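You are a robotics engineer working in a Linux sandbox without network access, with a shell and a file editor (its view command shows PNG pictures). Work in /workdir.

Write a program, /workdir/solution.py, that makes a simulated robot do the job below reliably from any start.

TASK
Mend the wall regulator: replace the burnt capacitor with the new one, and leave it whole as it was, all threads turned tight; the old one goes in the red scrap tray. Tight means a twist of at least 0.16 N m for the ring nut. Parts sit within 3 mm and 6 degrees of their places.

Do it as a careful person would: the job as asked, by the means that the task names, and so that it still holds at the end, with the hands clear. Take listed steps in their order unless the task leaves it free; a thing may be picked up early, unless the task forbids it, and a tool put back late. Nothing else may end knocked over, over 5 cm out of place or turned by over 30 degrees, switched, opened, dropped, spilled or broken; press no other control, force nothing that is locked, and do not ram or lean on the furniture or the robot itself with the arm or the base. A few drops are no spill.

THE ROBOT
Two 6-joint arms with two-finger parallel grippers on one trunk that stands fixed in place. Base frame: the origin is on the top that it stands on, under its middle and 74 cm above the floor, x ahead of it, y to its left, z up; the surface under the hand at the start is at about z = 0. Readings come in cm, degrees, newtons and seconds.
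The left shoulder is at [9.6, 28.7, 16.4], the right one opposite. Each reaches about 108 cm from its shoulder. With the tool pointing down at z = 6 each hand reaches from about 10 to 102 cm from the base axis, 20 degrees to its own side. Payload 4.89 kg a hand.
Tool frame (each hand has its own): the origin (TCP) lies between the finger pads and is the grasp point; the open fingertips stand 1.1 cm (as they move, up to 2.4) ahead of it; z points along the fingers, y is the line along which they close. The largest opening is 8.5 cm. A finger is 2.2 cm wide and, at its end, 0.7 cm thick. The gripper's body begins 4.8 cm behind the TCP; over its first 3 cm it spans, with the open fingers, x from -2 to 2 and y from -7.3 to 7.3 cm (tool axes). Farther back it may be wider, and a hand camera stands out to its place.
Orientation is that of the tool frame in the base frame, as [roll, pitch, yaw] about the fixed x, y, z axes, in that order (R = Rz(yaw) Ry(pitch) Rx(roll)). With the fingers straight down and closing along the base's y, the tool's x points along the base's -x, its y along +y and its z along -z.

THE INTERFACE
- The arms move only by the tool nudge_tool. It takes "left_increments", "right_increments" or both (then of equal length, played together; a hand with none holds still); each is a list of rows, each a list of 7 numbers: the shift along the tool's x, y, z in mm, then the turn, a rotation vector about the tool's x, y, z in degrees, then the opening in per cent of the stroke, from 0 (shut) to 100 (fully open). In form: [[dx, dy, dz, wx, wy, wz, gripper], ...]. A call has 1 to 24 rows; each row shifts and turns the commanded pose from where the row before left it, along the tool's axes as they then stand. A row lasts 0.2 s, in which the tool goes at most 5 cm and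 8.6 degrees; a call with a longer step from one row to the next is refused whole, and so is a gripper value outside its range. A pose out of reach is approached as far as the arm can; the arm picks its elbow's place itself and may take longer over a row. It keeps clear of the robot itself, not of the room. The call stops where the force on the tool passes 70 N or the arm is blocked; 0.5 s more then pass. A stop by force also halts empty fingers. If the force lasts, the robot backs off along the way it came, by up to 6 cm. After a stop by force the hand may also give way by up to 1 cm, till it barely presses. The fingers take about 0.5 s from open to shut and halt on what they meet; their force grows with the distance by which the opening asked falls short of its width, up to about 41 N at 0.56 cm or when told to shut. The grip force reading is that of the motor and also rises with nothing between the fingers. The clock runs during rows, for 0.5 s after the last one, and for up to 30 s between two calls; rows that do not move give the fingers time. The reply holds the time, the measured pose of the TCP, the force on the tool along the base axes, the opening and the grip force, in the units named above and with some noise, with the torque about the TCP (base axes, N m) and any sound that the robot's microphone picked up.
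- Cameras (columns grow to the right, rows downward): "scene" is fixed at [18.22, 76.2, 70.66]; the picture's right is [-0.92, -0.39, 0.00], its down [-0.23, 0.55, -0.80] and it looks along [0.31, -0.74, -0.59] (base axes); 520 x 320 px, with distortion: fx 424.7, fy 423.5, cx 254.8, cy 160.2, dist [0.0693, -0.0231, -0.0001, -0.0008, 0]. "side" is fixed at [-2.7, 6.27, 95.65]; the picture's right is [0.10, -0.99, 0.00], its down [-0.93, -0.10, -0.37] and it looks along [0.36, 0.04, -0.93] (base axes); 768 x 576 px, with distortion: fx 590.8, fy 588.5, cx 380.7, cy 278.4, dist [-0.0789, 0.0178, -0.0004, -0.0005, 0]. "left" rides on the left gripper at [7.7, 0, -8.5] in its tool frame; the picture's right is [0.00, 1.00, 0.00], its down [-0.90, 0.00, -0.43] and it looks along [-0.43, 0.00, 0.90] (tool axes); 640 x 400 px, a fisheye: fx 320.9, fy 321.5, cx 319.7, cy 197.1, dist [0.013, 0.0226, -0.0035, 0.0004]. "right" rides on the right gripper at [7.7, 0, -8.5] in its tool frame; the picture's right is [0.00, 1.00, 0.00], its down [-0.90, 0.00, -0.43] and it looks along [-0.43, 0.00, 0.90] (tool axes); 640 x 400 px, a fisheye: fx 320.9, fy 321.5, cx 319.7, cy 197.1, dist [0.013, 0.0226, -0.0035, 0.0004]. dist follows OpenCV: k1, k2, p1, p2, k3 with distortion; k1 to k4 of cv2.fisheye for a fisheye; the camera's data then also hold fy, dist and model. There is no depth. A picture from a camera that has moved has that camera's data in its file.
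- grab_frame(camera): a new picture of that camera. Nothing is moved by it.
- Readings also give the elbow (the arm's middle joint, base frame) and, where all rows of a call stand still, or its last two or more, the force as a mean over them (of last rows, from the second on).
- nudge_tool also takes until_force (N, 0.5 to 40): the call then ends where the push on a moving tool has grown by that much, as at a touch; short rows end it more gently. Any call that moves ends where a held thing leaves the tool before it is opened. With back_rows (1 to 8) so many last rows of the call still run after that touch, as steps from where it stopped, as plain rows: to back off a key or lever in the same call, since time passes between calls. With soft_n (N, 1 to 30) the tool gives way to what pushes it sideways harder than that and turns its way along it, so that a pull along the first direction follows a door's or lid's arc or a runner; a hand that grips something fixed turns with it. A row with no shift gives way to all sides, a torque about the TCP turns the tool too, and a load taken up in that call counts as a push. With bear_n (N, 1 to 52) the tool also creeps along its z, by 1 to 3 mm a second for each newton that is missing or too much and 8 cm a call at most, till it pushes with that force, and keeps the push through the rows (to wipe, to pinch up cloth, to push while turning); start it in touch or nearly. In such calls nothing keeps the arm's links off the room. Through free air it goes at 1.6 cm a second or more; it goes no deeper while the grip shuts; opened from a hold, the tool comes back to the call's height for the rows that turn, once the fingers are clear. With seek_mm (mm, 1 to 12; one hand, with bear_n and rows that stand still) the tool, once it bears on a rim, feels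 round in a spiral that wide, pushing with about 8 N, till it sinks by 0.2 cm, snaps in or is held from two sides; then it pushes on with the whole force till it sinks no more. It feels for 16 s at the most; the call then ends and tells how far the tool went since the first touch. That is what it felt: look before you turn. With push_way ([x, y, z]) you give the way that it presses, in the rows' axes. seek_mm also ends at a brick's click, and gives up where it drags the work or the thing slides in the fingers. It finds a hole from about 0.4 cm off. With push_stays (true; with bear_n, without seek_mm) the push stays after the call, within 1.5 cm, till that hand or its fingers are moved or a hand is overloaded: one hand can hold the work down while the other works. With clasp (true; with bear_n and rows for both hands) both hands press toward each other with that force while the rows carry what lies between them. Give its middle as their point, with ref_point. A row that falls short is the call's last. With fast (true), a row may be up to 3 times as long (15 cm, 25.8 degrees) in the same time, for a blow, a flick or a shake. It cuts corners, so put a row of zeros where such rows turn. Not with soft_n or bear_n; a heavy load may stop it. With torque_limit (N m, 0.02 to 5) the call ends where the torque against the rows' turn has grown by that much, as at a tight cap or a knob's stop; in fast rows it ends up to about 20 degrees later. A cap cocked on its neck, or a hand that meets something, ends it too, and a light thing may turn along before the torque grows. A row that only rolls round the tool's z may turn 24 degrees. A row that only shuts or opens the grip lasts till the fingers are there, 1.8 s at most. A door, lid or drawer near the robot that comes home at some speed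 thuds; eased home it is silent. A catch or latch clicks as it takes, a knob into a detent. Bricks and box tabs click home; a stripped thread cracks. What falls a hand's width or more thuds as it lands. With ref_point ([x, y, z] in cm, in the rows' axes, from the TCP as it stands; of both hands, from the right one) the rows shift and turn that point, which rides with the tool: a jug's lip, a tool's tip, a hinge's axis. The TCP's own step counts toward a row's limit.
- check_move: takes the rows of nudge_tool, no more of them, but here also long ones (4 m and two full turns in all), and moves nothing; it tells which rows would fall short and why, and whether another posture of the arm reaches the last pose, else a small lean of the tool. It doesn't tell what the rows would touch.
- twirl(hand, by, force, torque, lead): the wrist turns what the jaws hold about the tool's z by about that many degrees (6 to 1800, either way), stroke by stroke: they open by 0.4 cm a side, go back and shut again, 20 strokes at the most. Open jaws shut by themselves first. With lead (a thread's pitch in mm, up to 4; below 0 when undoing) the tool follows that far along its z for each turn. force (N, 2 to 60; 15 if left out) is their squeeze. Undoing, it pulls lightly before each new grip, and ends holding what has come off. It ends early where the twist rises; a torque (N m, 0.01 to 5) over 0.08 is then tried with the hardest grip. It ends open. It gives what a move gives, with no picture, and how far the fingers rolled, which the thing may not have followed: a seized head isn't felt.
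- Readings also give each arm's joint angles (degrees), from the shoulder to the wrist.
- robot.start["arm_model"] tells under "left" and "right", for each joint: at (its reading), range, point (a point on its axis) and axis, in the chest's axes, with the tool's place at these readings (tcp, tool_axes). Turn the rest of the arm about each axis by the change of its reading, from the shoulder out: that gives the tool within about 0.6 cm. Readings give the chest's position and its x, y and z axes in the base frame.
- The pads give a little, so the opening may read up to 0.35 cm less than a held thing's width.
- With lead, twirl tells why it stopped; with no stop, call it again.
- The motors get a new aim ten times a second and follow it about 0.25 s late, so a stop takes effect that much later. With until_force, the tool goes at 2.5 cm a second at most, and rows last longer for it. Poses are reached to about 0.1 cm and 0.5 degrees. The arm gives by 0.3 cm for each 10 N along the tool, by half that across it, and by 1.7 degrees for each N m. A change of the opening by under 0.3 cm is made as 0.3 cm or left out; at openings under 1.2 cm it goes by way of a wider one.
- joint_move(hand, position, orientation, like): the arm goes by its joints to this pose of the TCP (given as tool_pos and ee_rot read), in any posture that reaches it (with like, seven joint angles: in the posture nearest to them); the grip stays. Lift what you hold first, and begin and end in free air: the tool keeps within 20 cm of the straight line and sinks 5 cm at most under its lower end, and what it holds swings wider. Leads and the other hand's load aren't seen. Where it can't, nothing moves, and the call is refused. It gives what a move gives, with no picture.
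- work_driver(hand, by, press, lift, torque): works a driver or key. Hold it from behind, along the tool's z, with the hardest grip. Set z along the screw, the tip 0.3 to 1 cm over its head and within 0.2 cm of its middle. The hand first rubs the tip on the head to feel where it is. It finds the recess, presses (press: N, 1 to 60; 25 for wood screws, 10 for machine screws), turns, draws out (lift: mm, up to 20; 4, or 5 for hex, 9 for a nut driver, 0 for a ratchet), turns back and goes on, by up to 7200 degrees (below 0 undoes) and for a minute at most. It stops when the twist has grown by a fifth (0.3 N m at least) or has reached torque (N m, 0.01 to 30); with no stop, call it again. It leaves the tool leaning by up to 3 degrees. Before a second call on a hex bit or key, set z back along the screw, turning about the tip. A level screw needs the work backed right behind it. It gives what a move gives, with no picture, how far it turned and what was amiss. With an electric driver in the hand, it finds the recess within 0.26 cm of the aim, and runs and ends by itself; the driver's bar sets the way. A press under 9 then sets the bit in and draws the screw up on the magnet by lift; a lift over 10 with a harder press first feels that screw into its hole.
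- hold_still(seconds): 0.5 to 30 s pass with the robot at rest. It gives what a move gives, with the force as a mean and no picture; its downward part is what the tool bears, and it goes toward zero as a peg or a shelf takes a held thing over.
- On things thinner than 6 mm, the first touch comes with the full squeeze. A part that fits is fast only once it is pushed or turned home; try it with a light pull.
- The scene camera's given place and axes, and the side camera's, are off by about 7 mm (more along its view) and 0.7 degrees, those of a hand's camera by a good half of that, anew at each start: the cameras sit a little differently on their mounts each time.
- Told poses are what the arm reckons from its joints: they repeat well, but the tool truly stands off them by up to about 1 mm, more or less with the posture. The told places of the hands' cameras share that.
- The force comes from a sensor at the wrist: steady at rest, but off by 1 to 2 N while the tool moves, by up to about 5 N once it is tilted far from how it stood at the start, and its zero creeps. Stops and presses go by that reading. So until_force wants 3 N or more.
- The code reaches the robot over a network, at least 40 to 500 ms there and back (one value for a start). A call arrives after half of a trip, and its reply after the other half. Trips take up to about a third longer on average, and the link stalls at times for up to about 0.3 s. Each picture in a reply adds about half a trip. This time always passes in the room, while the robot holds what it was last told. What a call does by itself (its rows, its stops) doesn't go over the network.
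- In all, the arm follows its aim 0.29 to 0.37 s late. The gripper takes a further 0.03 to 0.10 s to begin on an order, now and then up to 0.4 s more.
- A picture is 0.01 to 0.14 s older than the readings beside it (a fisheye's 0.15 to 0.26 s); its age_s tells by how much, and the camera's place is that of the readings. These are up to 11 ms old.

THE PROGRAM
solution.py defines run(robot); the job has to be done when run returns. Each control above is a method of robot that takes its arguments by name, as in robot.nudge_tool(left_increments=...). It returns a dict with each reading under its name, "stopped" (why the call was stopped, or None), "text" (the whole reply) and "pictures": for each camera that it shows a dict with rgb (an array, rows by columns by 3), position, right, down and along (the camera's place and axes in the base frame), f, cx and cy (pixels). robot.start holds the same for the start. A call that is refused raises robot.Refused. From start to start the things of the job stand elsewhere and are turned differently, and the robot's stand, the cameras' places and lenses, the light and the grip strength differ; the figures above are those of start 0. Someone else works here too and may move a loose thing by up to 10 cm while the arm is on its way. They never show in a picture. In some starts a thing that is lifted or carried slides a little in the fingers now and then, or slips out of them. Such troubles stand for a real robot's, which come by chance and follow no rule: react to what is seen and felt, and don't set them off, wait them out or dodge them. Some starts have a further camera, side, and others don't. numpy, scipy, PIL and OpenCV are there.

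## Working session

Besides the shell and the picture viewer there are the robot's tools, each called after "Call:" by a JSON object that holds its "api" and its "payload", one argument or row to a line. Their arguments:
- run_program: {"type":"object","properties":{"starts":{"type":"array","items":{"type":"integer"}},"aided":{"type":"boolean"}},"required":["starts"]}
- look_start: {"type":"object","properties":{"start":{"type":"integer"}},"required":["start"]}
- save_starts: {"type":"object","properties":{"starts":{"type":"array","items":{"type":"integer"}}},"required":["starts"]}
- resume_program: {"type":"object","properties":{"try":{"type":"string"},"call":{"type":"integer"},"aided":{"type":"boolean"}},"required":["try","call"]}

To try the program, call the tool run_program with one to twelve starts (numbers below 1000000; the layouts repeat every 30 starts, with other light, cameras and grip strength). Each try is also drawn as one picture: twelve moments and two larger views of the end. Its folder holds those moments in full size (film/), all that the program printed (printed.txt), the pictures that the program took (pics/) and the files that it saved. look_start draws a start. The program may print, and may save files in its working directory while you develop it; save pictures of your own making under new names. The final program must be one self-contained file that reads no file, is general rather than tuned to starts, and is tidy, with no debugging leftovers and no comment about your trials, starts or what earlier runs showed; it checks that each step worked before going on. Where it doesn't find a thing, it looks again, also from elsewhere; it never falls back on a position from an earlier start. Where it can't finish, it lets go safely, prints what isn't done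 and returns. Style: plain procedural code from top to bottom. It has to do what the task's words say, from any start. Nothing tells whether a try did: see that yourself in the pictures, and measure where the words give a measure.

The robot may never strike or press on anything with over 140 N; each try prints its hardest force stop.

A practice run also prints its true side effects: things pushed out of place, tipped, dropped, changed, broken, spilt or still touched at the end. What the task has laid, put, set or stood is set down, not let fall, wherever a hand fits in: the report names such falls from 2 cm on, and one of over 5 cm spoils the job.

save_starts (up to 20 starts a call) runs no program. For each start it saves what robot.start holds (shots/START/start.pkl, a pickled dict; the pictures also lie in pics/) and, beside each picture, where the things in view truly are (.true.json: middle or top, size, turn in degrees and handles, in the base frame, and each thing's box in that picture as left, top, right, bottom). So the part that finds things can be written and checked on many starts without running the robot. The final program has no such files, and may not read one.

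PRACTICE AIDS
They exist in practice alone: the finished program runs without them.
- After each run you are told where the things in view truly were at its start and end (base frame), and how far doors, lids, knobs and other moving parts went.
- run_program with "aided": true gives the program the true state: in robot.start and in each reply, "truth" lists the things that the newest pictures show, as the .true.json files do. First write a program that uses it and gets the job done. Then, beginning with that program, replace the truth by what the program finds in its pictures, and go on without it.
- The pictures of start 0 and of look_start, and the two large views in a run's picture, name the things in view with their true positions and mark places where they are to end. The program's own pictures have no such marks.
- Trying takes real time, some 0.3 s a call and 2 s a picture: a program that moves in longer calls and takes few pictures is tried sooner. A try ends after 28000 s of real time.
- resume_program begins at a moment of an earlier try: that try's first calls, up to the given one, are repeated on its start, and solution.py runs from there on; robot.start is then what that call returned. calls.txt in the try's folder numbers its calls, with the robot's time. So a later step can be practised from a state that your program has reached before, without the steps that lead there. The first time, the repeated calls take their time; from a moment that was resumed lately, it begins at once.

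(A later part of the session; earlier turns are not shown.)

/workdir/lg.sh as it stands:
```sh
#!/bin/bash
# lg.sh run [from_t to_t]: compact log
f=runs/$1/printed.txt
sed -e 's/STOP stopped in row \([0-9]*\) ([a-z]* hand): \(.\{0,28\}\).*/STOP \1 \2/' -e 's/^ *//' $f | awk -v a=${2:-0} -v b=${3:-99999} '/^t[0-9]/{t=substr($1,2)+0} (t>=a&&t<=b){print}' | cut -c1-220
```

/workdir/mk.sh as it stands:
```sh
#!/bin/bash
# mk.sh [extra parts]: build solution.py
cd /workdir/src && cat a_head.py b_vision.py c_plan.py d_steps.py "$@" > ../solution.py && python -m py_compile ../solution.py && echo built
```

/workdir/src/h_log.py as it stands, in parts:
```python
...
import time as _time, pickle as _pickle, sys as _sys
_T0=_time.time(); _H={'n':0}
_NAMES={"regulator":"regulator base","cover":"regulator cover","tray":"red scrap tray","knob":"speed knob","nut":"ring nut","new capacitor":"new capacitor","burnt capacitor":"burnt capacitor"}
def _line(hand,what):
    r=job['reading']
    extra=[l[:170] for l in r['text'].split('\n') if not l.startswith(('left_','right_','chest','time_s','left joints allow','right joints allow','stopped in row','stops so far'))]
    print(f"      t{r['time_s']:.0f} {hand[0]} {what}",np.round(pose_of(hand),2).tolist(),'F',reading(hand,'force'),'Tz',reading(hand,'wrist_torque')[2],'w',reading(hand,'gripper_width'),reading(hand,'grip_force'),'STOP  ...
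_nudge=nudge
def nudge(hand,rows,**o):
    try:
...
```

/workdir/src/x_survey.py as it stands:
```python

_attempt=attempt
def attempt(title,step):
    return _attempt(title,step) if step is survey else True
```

Call:
{"api": "run_program", "payload": {
  "starts": [30,31,32,33,34,35,36,37,38,39],
  "aided": true
}}

```text
start 30: the program ran to its end; ended at 12 s after 9 calls; force stops 0; side effects: none; picture: runs/027_start30/film.png
truly, at the start (base frame, cm): regulator base middle [27.1, 13.0, 2.8], turned -134.0 degrees; new capacitor middle [30.3, -0.6, 1.1], turned -117.0 degrees; regulator cover middle [27.1, 13.0, 1.9], turned -134.0 degrees; ring nut middle [25.5, 11.4, 3.9], turned -134.0 degrees; speed knob middle [25.5, 11.4, 5.4], turned -134.0 degrees; red scrap tray top [26.0, -12.0, 0.4], turned -90.0 degrees; regulator leaflet middle [53.6, 6.0, 13.3], turned -98.0 degrees; scrap tray middle [26.0, -12.0, 1.3], turned -90.0 degrees
truly, at the end (base frame, cm): regulator base middle [27.1, 13.0, 2.8], turned -134.0 degrees; new capacitor middle [30.3, -0.6, 1.1], turned -117.0 degrees; regulator cover middle [27.1, 13.0, 1.9], turned -134.0 degrees; ring nut middle [25.5, 11.4, 3.9], turned -134.0 degrees; speed knob middle [25.5, 11.4, 5.4], turned -134.0 degrees; red scrap tray top [26.0, -12.0, 0.4], turned -90.0 degrees; scrap tray middle [26.0, -12.0, 1.3], turned -90.0 degrees; regulator leaflet middle [53.6, 6.0, 13.3], turned -98.0 degrees
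      t3 r glide<survey<attempt n10 [45.95, -28.62, 46.02, 179.9, 0.1] F [-0.1, -0.3, 0.4] Tz -0.01 w 8.53 0.0  
      t5 l glide<survey<attempt n9 [45.93, 28.58, 45.99, 179.9, -0.0] F [-0.2, 1.0, 0.0] Tz -0.02 w 8.53 0.0  
      t8 l glide<view_from<overview n7 [31.01, 19.99, 35.03, 179.8, -24.9] F [0.0, 0.3, -0.7] Tz 0.01 w 8.53 0.1  
      t9 l glide<rest<make_way_for n5 [46.04, 28.68, 46.01, 179.9, -0.1] F [-0.4, -0.1, -0.3] Tz -0.01 w 8.53 0.1  
      t12 r glide<view_from<overview n8 [31.01, -9.98, 35.05, 179.88, -25.0] F [0.9, -1.3, 0.9] Tz -0.08 w 8.53 0.1  
   view 1 regulator [26.78, 12.6, 0.0, -134.78]  ('truth', [27.1, 13.0, 2.8], -134.0, 0)
   view 1 tray [25.47, -12.54, 0.0, 89.23]  ('truth', [26.0, -12.0, 0.4], -90.0, None)
   view 1 new capacitor [29.88, -1.05, 0.0, -117.91]  ('truth', [30.3, -0.6, 1.1], -117.0, 0)
done: find the things
real seconds 12 cpu 2

start 31: the program ran to its end; ended at 13 s after 9 calls; force stops 0; side effects: none; picture: runs/027_start31/film.png
truly, at the start (base frame, cm): regulator base middle [13.2, -0.1, 2.8], turned -7.0 degrees; new capacitor middle [32.5, -3.2, 1.1], turned 91.0 degrees; regulator cover middle [13.2, -0.1, 1.9], turned -7.0 degrees; ring nut middle [15.4, -0.4, 3.9], turned -7.0 degrees; speed knob middle [15.4, -0.4, 5.4], turned -7.0 degrees; red scrap tray top [35.3, 13.1, 0.4], turned 103.0 degrees; regulator leaflet middle [56.4, 18.3, 13.3], turned -78.0 degrees; scrap tray middle [35.3, 13.1, 1.3], turned 103.0 degrees
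truly, at the end (base frame, cm): regulator base middle [13.2, -0.1, 2.8], turned -7.0 degrees; new capacitor middle [32.5, -3.2, 1.1], turned 91.0 degrees; regulator cover middle [13.2, -0.1, 1.9], turned -7.0 degrees; ring nut middle [15.4, -0.4, 3.9], turned -7.0 degrees; speed knob middle [15.4, -0.4, 5.4], turned -7.0 degrees; red scrap tray top [35.3, 13.1, 0.4], turned 103.0 degrees; regulator leaflet middle [56.4, 18.3, 13.3], turned -78.0 degrees; scrap tray middle [35.3, 13.1, 1.3], turned 103.0 degrees
      t2 r glide<survey<attempt n7 [46.03, -28.6, 46.0, 180.0, 0.1] F [0.4, -0.2, 0.2] Tz 0.01 w 8.53 0.0  
      t5 l glide<survey<attempt n9 [45.96, 28.67, 45.98, 180.0, 0.1] F [-0.1, -0.2, 0.1] Tz 0.0 w 8.53 0.0  
      t8 l glide<view_from<overview n7 [31.03, 20.01, 35.05, 179.98, -25.1] F [0.7, 0.9, -1.1] Tz 0.08 w 8.53 0.0  
      t10 l glide<rest<make_way_for n5 [46.03, 28.66, 45.99, 180.0, -0.1] F [0.0, -0.2, -0.4] Tz 0.01 w 8.53 0.2  
      t13 r glide<view_from<overview n8 [30.98, -10.02, 35.02, 180.3, -25.2] F [-0.3, -0.6, 0.1] Tz 0.0 w 8.53 0.0  
   view 1 regulator [13.24, 0.95, 0.0, -6.71]  ('truth', [13.2, -0.1, 2.8], -7.0, 0)
   view 1 tray [35.0, 12.84, 0.0, 102.67]  ('truth', [35.3, 13.1, 0.4], 103.0, None)
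   view 1 new capacitor [32.17, -3.34, 0.0, 91.94]  ('truth', [32.5, -3.2, 1.1], 91.0, 0)
done: find the things
real seconds 10 cpu 2

start 32: the program ran to its end; ended at 13 s after 9 calls; force stops 0; side effects: none; picture: runs/027_start32/film.png
truly, at the start (base frame, cm): regulator base middle [32.4, 12.7, 2.8], turned -106.0 degrees; new capacitor middle [31.0, -2.4, 1.1], turned -44.0 degrees; regulator cover middle [32.4, 12.7, 1.9], turned -106.0 degrees; ring nut middle [31.8, 10.6, 3.9], turned -106.0 degrees; speed knob middle [31.8, 10.6, 5.4], turned -106.0 degrees; red scrap tray top [16.9, 9.8, 0.4], turned 79.0 degrees; regulator leaflet middle [55.6, 8.0, 13.3], turned -87.0 degrees; scrap tray middle [16.9, 9.8, 1.3], turned 79.0 degrees
truly, at the end (base frame, cm): regulator base middle [32.4, 12.7, 2.8], turned -106.0 degrees; new capacitor middle [31.0, -2.4, 1.1], turned -44.0 degrees; regulator cover middle [32.4, 12.7, 1.9], turned -106.0 degrees; ring nut middle [31.8, 10.6, 3.9], turned -106.0 degrees; speed knob middle [31.8, 10.6, 5.4], turned -106.0 degrees; red scrap tray top [16.9, 9.8, 0.4], turned 79.0 degrees; regulator leaflet middle [55.6, 8.0, 13.3], turned -87.0 degrees; scrap tray middle [16.9, 9.8, 1.3], turned 79.0 degrees
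      t3 r glide<survey<attempt n12 [45.96, -28.74, 45.95, 179.9, 0.1] F [-0.1, 0.8, 0.4] Tz -0.01 w 8.51 0.1  
      t6 l glide<survey<attempt n8 [45.96, 28.6, 46.08, 180.1, -0.0] F [0.4, 0.3, 0.0] Tz 0.0 w 8.51 0.1  
      t8 l glide<view_from<overview n7 [30.97, 19.99, 34.98, 179.9, -25.1] F [0.8, -0.4, 0.9] Tz 0.01 w 8.51 0.1  
      t10 l glide<rest<make_way_for n5 [45.99, 28.58, 45.95, 180.0, 0.1] F [0.3, -0.6, -1.1] Tz -0.01 w 8.51 0.1  
      t13 r glide<view_from<overview n8 [30.99, -10.08, 34.99, 180.19, -25.2] F [-0.5, 0.6, 0.7] Tz 0.04 w 8.51 0.1  
   view 1 regulator [31.96, 13.1, 0.0, -105.46]  ('truth', [32.4, 12.7, 2.8], -106.0, 0)
   view 1 tray [16.46, 10.1, 0.0, 79.36]  ('truth', [16.9, 9.8, 0.4], 79.0, None)
   view 1 new capacitor [30.6, -1.85, 0.0, -44.13]  ('truth', [31.0, -2.4, 1.1], -44.0, 0)
done: find the things
real seconds 12 cpu 2

start 33: the program ran to its end; ended at 14 s after 9 calls; force stops 0; side effects: none; picture: runs/027_start33/film.png
truly, at the start (base frame, cm): regulator base middle [14.8, 10.7, 2.8], turned -159.0 degrees; new capacitor middle [10.0, 18.5, 1.1], turned 75.0 degrees; regulator cover middle [14.8, 10.7, 1.9], turned -159.0 degrees; ring nut middle [12.7, 10.0, 3.9], turned -159.0 degrees; speed knob middle [12.7, 10.0, 5.4], turned -159.0 degrees; red scrap tray top [22.7, -5.0, 0.4], turned -92.0 degrees; regulator leaflet middle [41.3, 21.7, 13.3], turned -89.0 degrees; scrap tray middle [22.7, -5.0, 1.3], turned -92.0 degrees
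truly, at the end (base frame, cm): regulator base middle [14.8, 10.7, 2.8], turned -159.0 degrees; new capacitor middle [10.0, 18.5, 1.1], turned 75.0 degrees; regulator cover middle [14.8, 10.7, 1.9], turned -159.0 degrees; ring nut middle [12.7, 10.0, 3.9], turned -159.0 degrees; speed knob middle [12.7, 10.0, 5.4], turned -159.0 degrees; red scrap tray top [22.7, -5.0, 0.4], turned -92.0 degrees; scrap tray middle [22.7, -5.0, 1.3], turned -92.0 degrees; regulator leaflet middle [41.3, 21.7, 13.3], turned -89.0 degrees
      t3 r glide<survey<attempt n10 [45.97, -28.53, 46.03, 180.0, -0.0] F [0.0, 0.9, 0.1] Tz 0.01 w 8.51 0.1  
      t6 l glide<survey<attempt n10 [45.99, 28.56, 45.97, 180.0, -0.1] F [-0.2, 0.0, 0.2] Tz -0.01 w 8.51 0.0  
      t8 l glide<view_from<overview n7 [30.96, 20.02, 35.01, 179.94, -25.1] F [0.6, 0.0, 0.4] Tz -0.01 w 8.51 0.1  
      t11 l glide<rest<make_way_for n5 [45.97, 28.71, 46.04, 180.1, -0.2] F [-0.2, -0.3, -0.2] Tz -0.01 w 8.51 0.1  
      t14 r glide<view_from<overview n8 [30.99, -10.03, 34.96, 179.83, -25.1] F [1.4, 0.7, -1.1] Tz 0.06 w 8.51 0.1  
   view 1 regulator [14.73, 10.49, 0.0, -158.78]  ('truth', [14.8, 10.7, 2.8], -159.0, 0)
   view 1 tray [22.67, -5.5, 0.0, 87.62]  ('truth', [22.7, -5.0, 0.4], -92.0, None)
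   view 1 new capacitor [9.91, 18.27, 0.0, 75.06]  ('truth', [10.0, 18.5, 1.1], 75.0, 0)
done: find the things
real seconds 13 cpu 2

start 34: the program ran to its end; ended at 14 s after 9 calls; force stops 0; side effects: none; picture: runs/027_start34/film.png
truly, at the start (base frame, cm): regulator base middle [23.5, 4.7, 2.8], turned -15.0 degrees; new capacitor middle [18.2, 12.6, 1.1], turned 131.0 degrees; regulator cover middle [23.5, 4.7, 1.9], turned -15.0 degrees; ring nut middle [25.6, 4.1, 3.9], turned -15.0 degrees; speed knob middle [25.6, 4.1, 5.4], turned -15.0 degrees; red scrap tray top [31.0, -12.0, 0.4], turned -90.0 degrees; regulator leaflet middle [53.0, 24.0, 13.3], turned -89.0 degrees; scrap tray middle [31.0, -12.0, 1.3], turned -90.0 degrees
truly, at the end (base frame, cm): regulator base middle [23.5, 4.7, 2.8], turned -15.0 degrees; new capacitor middle [18.2, 12.6, 1.1], turned 131.0 degrees; regulator cover middle [23.5, 4.7, 1.9], turned -15.0 degrees; speed knob middle [25.6, 4.1, 5.4], turned -15.0 degrees; red scrap tray top [31.0, -12.0, 0.4], turned -90.0 degrees; scrap tray middle [31.0, -12.0, 1.3], turned -90.0 degrees; regulator leaflet middle [53.0, 24.0, 13.3], turned -89.0 degrees
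      t4 r glide<survey<attempt n11 [46.01, -28.57, 46.02, 180.0, 0.0] F [0.6, 0.5, 0.3] Tz 0.01 w 8.52 0.0  
      t7 l glide<survey<attempt n9 [46.08, 28.59, 46.01, 180.0, -0.0] F [0.0, -0.2, 0.0] Tz 0.0 w 8.52 0.0  
      t9 l glide<view_from<overview n7 [31.05, 19.98, 34.96, 179.86, -24.9] F [0.0, -0.1, -0.7] Tz -0.02 w 8.52 0.0  
      t12 l glide<rest<make_way_for n5 [45.95, 28.57, 45.99, 180.0, 0.0] F [-0.1, 0.1, -0.6] Tz 0.0 w 8.52 0.0  
      t14 r glide<view_from<overview n8 [31.01, -9.98, 35.03, 180.0, -24.9] F [1.3, -1.3, 1.7] Tz -0.13 w 8.52 0.0  
   view 1 regulator [23.52, 4.41, 0.0, -14.18]  ('truth', [23.5, 4.7, 2.8], -15.0, 0)
   view 1 tray [31.2, -12.55, 0.0, 90.56]  ('truth', [31.0, -12.0, 0.4], -90.0, None)
   view 1 new capacitor [18.14, 12.26, 0.0, 132.32]  ('truth', [18.2, 12.6, 1.1], 131.0, 0)
done: find the things
real seconds 10 cpu 2

start 35: the program ran to its end; ended at 14 s after 9 calls; force stops 0; side effects: none; picture: runs/027_start35/film.png
truly, at the start (base frame, cm): regulator base middle [27.3, 10.5, 2.8], turned -93.0 degrees; new capacitor middle [18.7, 10.1, 1.1], turned -144.0 degrees; regulator cover middle [27.3, 10.5, 1.9], turned -93.0 degrees; ring nut middle [27.2, 8.4, 3.9], turned -93.0 degrees; speed knob middle [27.2, 8.4, 5.4], turned -93.0 degrees; red scrap tray top [20.0, -12.2, 0.4], turned -180.0 degrees; regulator leaflet middle [53.6, 7.1, 13.3], turned -76.0 degrees; scrap tray middle [20.0, -12.2, 1.3], turned -180.0 degrees
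truly, at the end (base frame, cm): regulator base middle [27.3, 10.5, 2.8], turned -93.0 degrees; new capacitor middle [18.7, 10.1, 1.1], turned -144.0 degrees; regulator cover middle [27.3, 10.5, 1.9], turned -93.0 degrees; ring nut middle [27.2, 8.4, 3.9], turned -93.0 degrees; speed knob middle [27.2, 8.4, 5.4], turned -93.0 degrees; red scrap tray top [20.0, -12.2, 0.4], turned -180.0 degrees; scrap tray middle [20.0, -12.2, 1.3], turned -180.0 degrees; regulator leaflet middle [53.6, 7.1, 13.3], turned -76.0 degrees
      t3 r glide<survey<attempt n9 [45.95, -28.6, 45.99, 180.0, 0.1] F [0.3, 0.1, -0.2] Tz 0.02 w 8.5 0.1  
      t5 l glide<survey<attempt n7 [45.97, 28.63, 45.96, 180.0, -0.0] F [0.0, -0.3, 0.3] Tz 0.0 w 8.5 0.1  
      t8 l glide<view_from<overview n7 [30.97, 20.01, 34.98, 179.86, -24.8] F [-0.2, -0.3, 1.0] Tz 0.0 w 8.5 0.0  
      t10 l glide<rest<make_way_for n5 [46.0, 28.67, 45.99, 180.0, -0.3] F [-0.3, 0.1, -0.4] Tz -0.01 w 8.5 0.0  
      t13 r glide<view_from<overview n8 [31.0, -9.99, 35.0, 179.94, -25.0] F [0.2, 0.5, 0.3] Tz 0.05 w 8.5 0.1  
   view 1 regulator [27.15, 10.35, 0.0, -93.07]  ('truth', [27.3, 10.5, 2.8], -93.0, 0)
   view 1 tray [19.77, -13.01, 0.0, 0.45]  ('truth', [20.0, -12.2, 0.4], -180.0, None)
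   view 1 new capacitor [18.43, 9.82, 0.0, -143.48]  ('truth', [18.7, 10.1, 1.1], -144.0, 0)
done: find the things
real seconds 10 cpu 2

start 36: the program ran to its end; ended at 12 s after 9 calls; force stops 0; side effects: none; picture: runs/027_start36/film.png
truly, at the start (base frame, cm): regulator base middle [19.9, 9.2, 2.8], turned -83.0 degrees; new capacitor middle [23.9, 21.5, 1.1], turned -165.0 degrees; regulator cover middle [19.9, 9.2, 1.9], turned -83.0 degrees; ring nut middle [20.2, 7.1, 3.9], turned -83.0 degrees; speed knob middle [20.2, 7.1, 5.4], turned -83.0 degrees; red scrap tray top [23.7, -7.9, 0.4], turned -164.0 degrees; regulator leaflet middle [46.7, 23.3, 13.3], turned -71.0 degrees; scrap tray middle [23.7, -7.9, 1.3], turned -164.0 degrees
truly, at the end (base frame, cm): regulator base middle [19.9, 9.2, 2.8], turned -83.0 degrees; new capacitor middle [23.9, 21.5, 1.1], turned -165.0 degrees; regulator cover middle [19.9, 9.2, 1.9], turned -83.0 degrees; ring nut middle [20.2, 7.1, 3.9], turned -83.0 degrees; speed knob middle [20.2, 7.1, 5.4], turned -83.0 degrees; red scrap tray top [23.7, -7.9, 0.4], turned -164.0 degrees; scrap tray middle [23.7, -7.9, 1.3], turned -164.0 degrees; regulator leaflet middle [46.7, 23.3, 13.3], turned -71.0 degrees
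      t3 r glide<survey<attempt n12 [45.94, -28.6, 46.01, 180.0, -0.0] F [-0.4, -0.2, -0.7] Tz -0.01 w 8.51 0.2  
      t6 l glide<survey<attempt n9 [45.99, 28.54, 45.98, 179.9, -0.0] F [-0.5, 0.2, -0.1] Tz -0.03 w 8.51 0.1  
      t8 l glide<view_from<overview n7 [30.98, 20.03, 34.95, 180.27, -25.0] F [0.0, 0.2, 0.4] Tz 0.02 w 8.51 0.0  
      t10 l glide<rest<make_way_for n5 [46.06, 28.68, 46.04, 180.0, -0.1] F [0.1, 0.1, -0.1] Tz 0.01 w 8.51 0.1  
      t12 r glide<view_from<overview n8 [30.98, -10.03, 35.05, 179.93, -25.1] F [0.8, -2.4, -0.7] Tz -0.12 w 8.51 0.1  
   view 1 regulator [19.7, 9.47, 0.0, -83.03]  ('truth', [19.9, 9.2, 2.8], -83.0, 0)
   view 1 tray [23.44, -8.46, 0.0, 16.47]  ('truth', [23.7, -7.9, 0.4], -164.0, None)
   view 1 new capacitor NOT SEEN  ('truth', [23.9, 21.5, 1.1], -165.0, 0)
   view 2 new capacitor [23.82, 21.42, 0.0, 14.29]  ('truth', [23.9, 21.5, 1.1], -165.0, 0)
done: find the things
real seconds 10 cpu 2

start 37: the program ran to its end; ended at 13 s after 9 calls; force stops 0; side effects: none; picture: runs/027_start37/film.png
truly, at the start (base frame, cm): regulator base middle [29.3, 15.5, 2.8], turned -31.0 degrees; new capacitor middle [30.2, -2.1, 1.1], turned -23.0 degrees; regulator cover middle [29.3, 15.5, 1.9], turned -31.0 degrees; ring nut middle [31.2, 14.4, 3.9], turned -31.0 degrees; speed knob middle [31.2, 14.4, 5.4], turned -31.0 degrees; red scrap tray top [26.0, -12.0, 0.4], turned -90.0 degrees; regulator leaflet middle [54.9, 4.3, 13.3], turned -91.0 degrees; scrap tray middle [26.0, -12.0, 1.3], turned -90.0 degrees
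truly, at the end (base frame, cm): regulator base middle [29.3, 15.5, 2.8], turned -31.0 degrees; new capacitor middle [30.2, -2.1, 1.1], turned -23.0 degrees; regulator cover middle [29.3, 15.5, 1.9], turned -31.0 degrees; ring nut middle [31.2, 14.4, 3.9], turned -31.0 degrees; speed knob middle [31.2, 14.4, 5.4], turned -31.0 degrees; red scrap tray top [26.0, -12.0, 0.4], turned -90.0 degrees; scrap tray middle [26.0, -12.0, 1.3], turned -90.0 degrees; regulator leaflet middle [54.9, 4.3, 13.3], turned -91.0 degrees
      t3 r glide<survey<attempt n10 [46.0, -28.58, 45.98, 180.0, 0.1] F [0.6, 0.0, 0.0] Tz 0.01 w 8.51 0.1  
      t6 l glide<survey<attempt n11 [45.91, 28.64, 45.97, 180.0, 0.0] F [0.8, 0.5, 0.5] Tz -0.02 w 8.51 0.1  
      t8 l glide<view_from<overview n7 [30.99, 20.01, 35.01, 179.93, -25.1] F [-1.0, -0.1, -0.3] Tz -0.01 w 8.51 0.1  
      t10 l glide<rest<make_way_for n5 [45.96, 28.61, 46.09, 180.0, -0.2] F [0.1, 0.4, 0.1] Tz -0.02 w 8.51 0.2  
      t13 r glide<view_from<overview n8 [30.99, -9.95, 34.97, 180.03, -25.2] F [-0.2, -0.4, 0.9] Tz -0.01 w 8.51 0.1  
   view 1 regulator [29.09, 15.13, 0.0, -30.28]  ('truth', [29.3, 15.5, 2.8], -31.0, 0)
   view 1 tray [25.89, -13.19, 0.0, 90.17]  ('truth', [26.0, -12.0, 0.4], -90.0, None)
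   view 1 new capacitor [30.06, -2.84, 0.0, -21.72]  ('truth', [30.2, -2.1, 1.1], -23.0, 0)
done: find the things
real seconds 12 cpu 2

start 38: the program ran to its end; ended at 13 s after 9 calls; force stops 0; side effects: none; picture: runs/027_start38/film.png
truly, at the start (base frame, cm): regulator base middle [21.3, 20.3, 2.8], turned -66.0 degrees; new capacitor middle [39.1, 18.5, 1.1], turned -169.0 degrees; regulator cover middle [21.3, 20.3, 1.9], turned -66.0 degrees; ring nut middle [22.2, 18.3, 3.9], turned -66.0 degrees; speed knob middle [22.2, 18.3, 5.4], turned -66.0 degrees; red scrap tray top [21.7, 1.2, 0.4], turned 100.0 degrees; regulator leaflet middle [56.4, 18.8, 13.3], turned -95.0 degrees; scrap tray middle [21.7, 1.2, 1.3], turned 100.0 degrees
truly, at the end (base frame, cm): regulator base middle [21.3, 20.3, 2.8], turned -66.0 degrees; new capacitor middle [39.1, 18.5, 1.1], turned -169.0 degrees; regulator cover middle [21.3, 20.3, 1.9], turned -66.0 degrees; ring nut middle [22.2, 18.3, 3.9], turned -66.0 degrees; speed knob middle [22.2, 18.3, 5.4], turned -66.0 degrees; red scrap tray top [21.7, 1.2, 0.4], turned 100.0 degrees; scrap tray middle [21.7, 1.2, 1.3], turned 100.0 degrees; regulator leaflet middle [56.4, 18.8, 13.3], turned -95.0 degrees
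      t3 r glide<survey<attempt n12 [45.96, -28.6, 46.07, 180.0, -0.0] F [0.2, 1.0, 0.0] Tz 0.01 w 8.5 0.0  
      t6 l glide<survey<attempt n13 [45.94, 28.58, 46.0, 180.0, -0.0] F [-0.2, 0.2, -0.4] Tz 0.02 w 8.5 0.0  
      t9 l glide<view_from<overview n7 [30.96, 20.01, 35.0, 179.98, -25.1] F [-0.3, 0.5, -0.7] Tz 0.05 w 8.5 0.1  
      t11 l glide<rest<make_way_for n5 [45.99, 28.6, 46.02, 180.0, -0.0] F [0.0, -0.4, -0.3] Tz -0.01 w 8.5 0.0  
      t13 r glide<view_from<overview n8 [30.99, -9.99, 34.98, 179.83, -25.0] F [-0.1, -1.4, 0.4] Tz -0.03 w 8.5 0.2  
   view 1 regulator [20.81, 19.97, 0.0, -66.47]  ('truth', [21.3, 20.3, 2.8], -66.0, 0)
   view 1 tray [21.06, 0.46, 0.0, 100.05]  ('truth', [21.7, 1.2, 0.4], 100.0, None)
   view 1 new capacitor [38.65, 18.07, 0.0, -168.67]  ('truth', [39.1, 18.5, 1.1], -169.0, 0)
done: find the things
real seconds 10 cpu 1

start 39: the program ran to its end; ended at 14 s after 9 calls; force stops 0; side effects: none; picture: runs/027_start39/film.png
truly, at the start (base frame, cm): regulator base middle [10.8, -9.9, 2.8], turned -104.0 degrees; new capacitor middle [23.4, 12.1, 1.1], turned 87.0 degrees; regulator cover middle [10.8, -9.9, 1.9], turned -104.0 degrees; ring nut middle [10.3, -12.1, 3.9], turned -104.0 degrees; speed knob middle [10.3, -12.1, 5.4], turned -104.0 degrees; red scrap tray top [28.4, -7.5, 0.4], turned -89.0 degrees; regulator leaflet middle [58.8, 7.1, 13.3], turned -88.0 degrees; scrap tray middle [28.4, -7.5, 1.3], turned -89.0 degrees
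truly, at the end (base frame, cm): regulator base middle [10.8, -9.9, 2.8], turned -104.0 degrees; new capacitor middle [23.4, 12.1, 1.1], turned 87.0 degrees; regulator cover middle [10.8, -9.9, 1.9], turned -104.0 degrees; ring nut middle [10.3, -12.1, 3.9], turned -104.0 degrees; speed knob middle [10.3, -12.1, 5.4], turned -104.0 degrees; red scrap tray top [28.4, -7.5, 0.4], turned -89.0 degrees; scrap tray middle [28.4, -7.5, 1.3], turned -89.0 degrees; regulator leaflet middle [58.8, 7.1, 13.3], turned -88.0 degrees
      t4 l glide<survey<attempt n13 [45.95, 28.68, 46.03, 180.0, 0.0] F [0.5, -0.2, -0.1] Tz -0.01 w 8.53 0.0  
      t6 r glide<survey<attempt n11 [46.02, -28.53, 46.01, 180.0, -0.1] F [-0.3, 0.3, -1.0] Tz -0.02 w 8.53 0.0  
      t9 l glide<view_from<overview n7 [31.02, 20.04, 35.01, 179.86, -24.7] F [1.2, -0.4, -0.6] Tz -0.04 w 8.53 0.1  
      t11 l glide<rest<make_way_for n5 [46.02, 28.64, 46.0, 180.0, -0.3] F [0.2, 0.1, -0.3] Tz 0.0 w 8.53 0.1  
      t13 r glide<view_from<overview n8 [31.02, -9.96, 35.04, 180.16, -24.8] F [1.3, 0.8, -1.3] Tz 0.08 w 8.53 0.1  
   view 1 regulator [11.05, -8.12, 0.0, -103.78]  ('truth', [10.8, -9.9, 2.8], -104.0, 0)
   view 1 tray [28.24, -7.37, 0.0, 90.79]  ('truth', [28.4, -7.5, 0.4], -89.0, None)
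   view 1 new capacitor [23.12, 12.35, 0.0, -92.42]  ('truth', [23.4, 12.1, 1.1], 87.0, 0)
done: find the things
real seconds 11 cpu 2
```

```bash
cd /workdir && python - <<'E'
p='src/h_log.py'; s=open(p).read()
s=s.replace('''_T0=_time.time(); _H={'n':0}
''','''_T0=_time.time(); _H={'n':0}
_print=print
def _log(*a):
    with open('log.txt','a') as f: _print(*a,file=f)
def print(*a):
    _log(*a)
    if not str(a[0]).startswith(('  ','done')): _print(*a)
''')
open(p,'w').write(s)
E
sed -i 's#printed.txt#log.txt#' lg.sh; ./mk.sh h_log.py x_survey.py
```

```text
built
```

Call:
{"api": "run_program", "payload": {
  "starts": [40,41,42,43,44,45,46,47,48,49],
  "aided": true
}}

```text
start 40: the program ran to its end; ended at 13 s after 9 calls; force stops 0; side effects: none; picture: runs/028_start40/film.png
truly, at the start (base frame, cm): regulator base middle [14.5, 18.8, 2.8], turned -154.0 degrees; new capacitor middle [7.0, 9.0, 1.1], turned 158.0 degrees; regulator cover middle [14.5, 18.8, 1.9], turned -154.0 degrees; ring nut middle [12.5, 17.9, 3.9], turned -154.0 degrees; speed knob middle [12.5, 17.9, 5.4], turned -154.0 degrees; red scrap tray top [17.0, -3.8, 0.4], turned 102.0 degrees; regulator leaflet middle [45.5, 22.5, 13.3], turned -92.0 degrees; scrap tray middle [17.0, -3.8, 1.3], turned 102.0 degrees
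truly, at the end (base frame, cm): regulator base middle [14.5, 18.8, 2.8], turned -154.0 degrees; new capacitor middle [7.0, 9.0, 1.1], turned 158.0 degrees; regulator cover middle [14.5, 18.8, 1.9], turned -154.0 degrees; ring nut middle [12.5, 17.9, 3.9], turned -154.0 degrees; speed knob middle [12.5, 17.9, 5.4], turned -154.0 degrees; red scrap tray top [17.0, -3.8, 0.4], turned 102.0 degrees; scrap tray middle [17.0, -3.8, 1.3], turned 102.0 degrees; regulator leaflet middle [45.5, 22.5, 13.3], turned -92.0 degrees
real seconds 11 cpu 2

start 41: the program ran to its end; ended at 12 s after 9 calls; force stops 0; side effects: none; picture: runs/028_start41/film.png
truly, at the start (base frame, cm): regulator base middle [37.3, -10.2, 2.8], turned -89.0 degrees; new capacitor middle [29.3, 14.7, 1.1], turned -134.0 degrees; regulator cover middle [37.3, -10.2, 1.9], turned -89.0 degrees; ring nut middle [37.4, -12.4, 3.9], turned -89.0 degrees; speed knob middle [37.4, -12.4, 5.4], turned -89.0 degrees; red scrap tray top [19.5, -15.4, 0.4], turned -58.0 degrees; regulator leaflet middle [57.9, 6.7, 13.3], turned -86.0 degrees
truly, at the end (base frame, cm): regulator base middle [37.3, -10.2, 2.8], turned -89.0 degrees; new capacitor middle [29.3, 14.7, 1.1], turned -134.0 degrees; regulator cover middle [37.3, -10.2, 1.9], turned -89.0 degrees; ring nut middle [37.4, -12.4, 3.9], turned -89.0 degrees; speed knob middle [37.4, -12.4, 5.4], turned -89.0 degrees; red scrap tray top [19.5, -15.4, 0.4], turned -58.0 degrees; scrap tray middle [19.5, -15.4, 1.3], turned -58.0 degrees; regulator leaflet middle [57.9, 6.7, 13.3], turned -86.0 degrees
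real seconds 11 cpu 2

start 42: the program ran to its end; ended at 12 s after 9 calls; force stops 0; side effects: none; picture: runs/028_start42/film.png
truly, at the start (base frame, cm): regulator base middle [28.2, 3.3, 2.8], turned -68.0 degrees; new capacitor middle [30.8, -12.7, 1.1], turned -71.0 degrees; regulator cover middle [28.2, 3.3, 1.9], turned -68.0 degrees; ring nut middle [29.0, 1.2, 3.9], turned -68.0 degrees; speed knob middle [29.0, 1.2, 5.4], turned -68.0 degrees; red scrap tray top [21.8, -11.5, 0.4], turned 97.0 degrees; regulator leaflet middle [56.8, 5.4, 13.3], turned -85.0 degrees
truly, at the end (base frame, cm): regulator base middle [28.2, 3.3, 2.8], turned -68.0 degrees; new capacitor middle [30.8, -12.7, 1.1], turned -71.0 degrees; regulator cover middle [28.2, 3.3, 1.9], turned -68.0 degrees; ring nut middle [29.0, 1.2, 3.9], turned -68.0 degrees; speed knob middle [29.0, 1.2, 5.4], turned -68.0 degrees; red scrap tray top [21.8, -11.5, 0.4], turned 97.0 degrees; scrap tray middle [21.8, -11.5, 1.3], turned 97.0 degrees; regulator leaflet middle [56.8, 5.4, 13.3], turned -85.0 degrees
real seconds 9 cpu 2

start 43: the program ran to its end; ended at 11 s after 9 calls; force stops 0; side effects: none; picture: runs/028_start43/film.png
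truly, at the start (base frame, cm): regulator base middle [13.9, 4.9, 2.8], turned -52.0 degrees; new capacitor middle [26.4, 14.1, 1.1], turned 22.0 degrees; regulator cover middle [13.9, 4.9, 1.9], turned -52.0 degrees; ring nut middle [15.2, 3.2, 3.9], turned -52.0 degrees; speed knob middle [15.2, 3.2, 5.4], turned -52.0 degrees; red scrap tray top [22.3, -17.7, 0.4], turned -170.0 degrees; regulator leaflet middle [47.7, 5.1, 13.3], turned -70.0 degrees
truly, at the end (base frame, cm): regulator base middle [13.9, 4.9, 2.8], turned -52.0 degrees; new capacitor middle [26.4, 14.1, 1.1], turned 22.0 degrees; regulator cover middle [13.9, 4.9, 1.9], turned -52.0 degrees; ring nut middle [15.2, 3.2, 3.9], turned -52.0 degrees; speed knob middle [15.2, 3.2, 5.4], turned -52.0 degrees; red scrap tray top [22.3, -17.7, 0.4], turned -170.0 degrees; regulator leaflet middle [47.7, 5.1, 13.3], turned -70.0 degrees; scrap tray middle [22.3, -17.7, 1.3], turned -170.0 degrees
real seconds 10 cpu 2

start 44: the program ran to its end; ended at 16 s after 9 calls; force stops 0; side effects: none; picture: runs/028_start44/film.png
truly, at the start (base frame, cm): regulator base middle [30.0, 15.9, 2.8], turned -85.0 degrees; new capacitor middle [26.3, 6.8, 1.1], turned 8.0 degrees; regulator cover middle [30.0, 15.9, 1.9], turned -85.0 degrees; ring nut middle [30.2, 13.7, 3.9], turned -85.0 degrees; speed knob middle [30.2, 13.7, 5.4], turned -85.0 degrees; red scrap tray top [16.8, 17.1, 0.4], turned 133.0 degrees; regulator leaflet middle [48.7, 20.6, 13.3], turned -93.0 degrees; scrap tray middle [16.8, 17.1, 1.3], turned 133.0 degrees
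truly, at the end (base frame, cm): regulator base middle [30.0, 15.9, 2.8], turned -85.0 degrees; new capacitor middle [26.3, 6.8, 1.1], turned 8.0 degrees; regulator cover middle [30.0, 15.9, 1.9], turned -85.0 degrees; ring nut middle [30.2, 13.7, 3.9], turned -85.0 degrees; speed knob middle [30.2, 13.7, 5.4], turned -85.0 degrees; red scrap tray top [16.8, 17.1, 0.4], turned 133.0 degrees; regulator leaflet middle [48.7, 20.6, 13.3], turned -93.0 degrees
real seconds 11 cpu 2

start 45: the program ran to its end; ended at 13 s after 9 calls; force stops 0; side effects: none; picture: runs/028_start45/film.png
truly, at the start (base frame, cm): regulator base middle [29.0, 8.2, 2.8], turned -84.0 degrees; new capacitor middle [14.2, 6.1, 1.1], turned 35.0 degrees; regulator cover middle [29.0, 8.2, 1.9], turned -84.0 degrees; ring nut middle [29.2, 6.0, 3.9], turned -84.0 degrees; speed knob middle [29.2, 6.0, 5.4], turned -84.0 degrees; red scrap tray top [25.6, -8.6, 0.4], turned -22.0 degrees; regulator leaflet middle [54.9, 25.5, 13.3], turned -79.0 degrees; scrap tray middle [25.6, -8.6, 1.3], turned -22.0 degrees
truly, at the end (base frame, cm): regulator base middle [29.0, 8.2, 2.8], turned -84.0 degrees; new capacitor middle [14.2, 6.1, 1.1], turned 35.0 degrees; regulator cover middle [29.0, 8.2, 1.9], turned -84.0 degrees; ring nut middle [29.2, 6.0, 3.9], turned -84.0 degrees; speed knob middle [29.2, 6.0, 5.4], turned -84.0 degrees; red scrap tray top [25.6, -8.6, 0.4], turned -22.0 degrees; scrap tray middle [25.6, -8.6, 1.3], turned -22.0 degrees; regulator leaflet middle [54.9, 25.5, 13.3], turned -79.0 degrees
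real seconds 11 cpu 2

start 46: the program ran to its end; ended at 12 s after 9 calls; force stops 0; side effects: none; picture: runs/028_start46/film.png
truly, at the start (base frame, cm): regulator base middle [28.7, 14.0, 2.8], turned -100.0 degrees; new capacitor middle [30.5, 3.8, 1.1], turned 170.0 degrees; regulator cover middle [28.7, 14.0, 1.9], turned -100.0 degrees; ring nut middle [28.3, 11.8, 3.9], turned -100.0 degrees; speed knob middle [28.3, 11.8, 5.4], turned -100.0 degrees; red scrap tray top [13.5, -3.8, 0.4], turned 96.0 degrees; regulator leaflet middle [53.1, 22.8, 13.3], turned -92.0 degrees; scrap tray middle [13.5, -3.8, 1.3], turned 96.0 degrees
truly, at the end (base frame, cm): regulator base middle [28.7, 14.0, 2.8], turned -100.0 degrees; new capacitor middle [30.5, 3.8, 1.1], turned 170.0 degrees; regulator cover middle [28.7, 14.0, 1.9], turned -100.0 degrees; ring nut middle [28.3, 11.8, 3.9], turned -100.0 degrees; speed knob middle [28.3, 11.8, 5.4], turned -100.0 degrees; red scrap tray top [13.5, -3.8, 0.4], turned 96.0 degrees; regulator leaflet middle [53.1, 22.8, 13.3], turned -92.0 degrees; scrap tray middle [13.5, -3.8, 1.3], turned 96.0 degrees
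real seconds 11 cpu 2

start 47: the program ran to its end; ended at 11 s after 9 calls; force stops 0; side effects: none; picture: runs/028_start47/film.png
truly, at the start (base frame, cm): regulator base middle [14.0, -1.1, 2.8], turned -55.0 degrees; new capacitor middle [24.2, 18.5, 1.1], turned 102.0 degrees; regulator cover middle [14.0, -1.1, 1.9], turned -55.0 degrees; ring nut middle [15.3, -2.9, 3.9], turned -55.0 degrees; speed knob middle [15.3, -2.9, 5.4], turned -55.0 degrees; red scrap tray top [30.5, -0.6, 0.4], turned 84.0 degrees; regulator leaflet middle [52.1, 4.1, 13.3], turned -94.0 degrees; scrap tray middle [30.5, -0.6, 1.3], turned 84.0 degrees
truly, at the end (base frame, cm): regulator base middle [14.0, -1.1, 2.8], turned -55.0 degrees; new capacitor middle [24.2, 18.5, 1.1], turned 102.0 degrees; regulator cover middle [14.0, -1.1, 1.9], turned -55.0 degrees; ring nut middle [15.3, -2.9, 3.9], turned -55.0 degrees; speed knob middle [15.3, -2.9, 5.4], turned -55.0 degrees; red scrap tray top [30.5, -0.6, 0.4], turned 84.0 degrees; scrap tray middle [30.5, -0.6, 1.3], turned 84.0 degrees; regulator leaflet middle [52.1, 4.1, 13.3], turned -94.0 degrees
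real seconds 10 cpu 2

start 48: the program ran to its end; ended at 13 s after 9 calls; force stops 0; side effects: none; picture: runs/028_start48/film.png
truly, at the start (base frame, cm): regulator base middle [15.5, 11.9, 2.8], turned -79.0 degrees; new capacitor middle [20.8, 28.8, 1.1], turned -64.0 degrees; regulator cover middle [15.5, 11.9, 1.9], turned -79.0 degrees; ring nut middle [15.9, 9.7, 3.9], turned -79.0 degrees; speed knob middle [15.9, 9.7, 5.4], turned -79.0 degrees; red scrap tray top [35.8, 7.0, 0.4], turned 80.0 degrees; scrap tray middle [35.8, 7.0, 1.3], turned 80.0 degrees; regulator leaflet middle [57.6, 15.0, 13.3], turned -95.0 degrees
truly, at the end (base frame, cm): regulator base middle [15.5, 11.9, 2.8], turned -79.0 degrees; new capacitor middle [20.8, 28.8, 1.1], turned -64.0 degrees; regulator cover middle [15.5, 11.9, 1.9], turned -79.0 degrees; ring nut middle [15.9, 9.7, 3.9], turned -79.0 degrees; speed knob middle [15.9, 9.7, 5.4], turned -79.0 degrees; red scrap tray top [35.8, 7.0, 0.4], turned 80.0 degrees; scrap tray middle [35.8, 7.0, 1.3], turned 80.0 degrees; regulator leaflet middle [57.6, 15.0, 13.3], turned -95.0 degrees
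real seconds 10 cpu 2

start 49: the program ran to its end; ended at 13 s after 9 calls; force stops 0; side effects: none; picture: runs/028_start49/film.png
truly, at the start (base frame, cm): regulator base middle [29.6, 17.4, 2.8], turned -115.0 degrees; new capacitor middle [29.7, 3.5, 1.1], turned 132.0 degrees; regulator cover middle [29.6, 17.4, 1.9], turned -115.0 degrees; ring nut middle [28.7, 15.4, 3.9], turned -115.0 degrees; speed knob middle [28.7, 15.4, 5.4], turned -115.0 degrees; red scrap tray top [25.7, -14.0, 0.4], turned 92.0 degrees; regulator leaflet middle [50.0, 5.2, 13.3], turned -94.0 degrees; scrap tray middle [25.7, -14.0, 1.3], turned 92.0 degrees
truly, at the end (base frame, cm): regulator base middle [29.6, 17.4, 2.8], turned -115.0 degrees; new capacitor middle [29.7, 3.5, 1.1], turned 132.0 degrees; regulator cover middle [29.6, 17.4, 1.9], turned -115.0 degrees; ring nut middle [28.7, 15.4, 3.9], turned -115.0 degrees; speed knob middle [28.7, 15.4, 5.4], turned -115.0 degrees; red scrap tray top [25.7, -14.0, 0.4], turned 92.0 degrees; scrap tray middle [25.7, -14.0, 1.3], turned 92.0 degrees; regulator leaflet middle [50.0, 5.2, 13.3], turned -94.0 degrees
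real seconds 10 cpu 2
```

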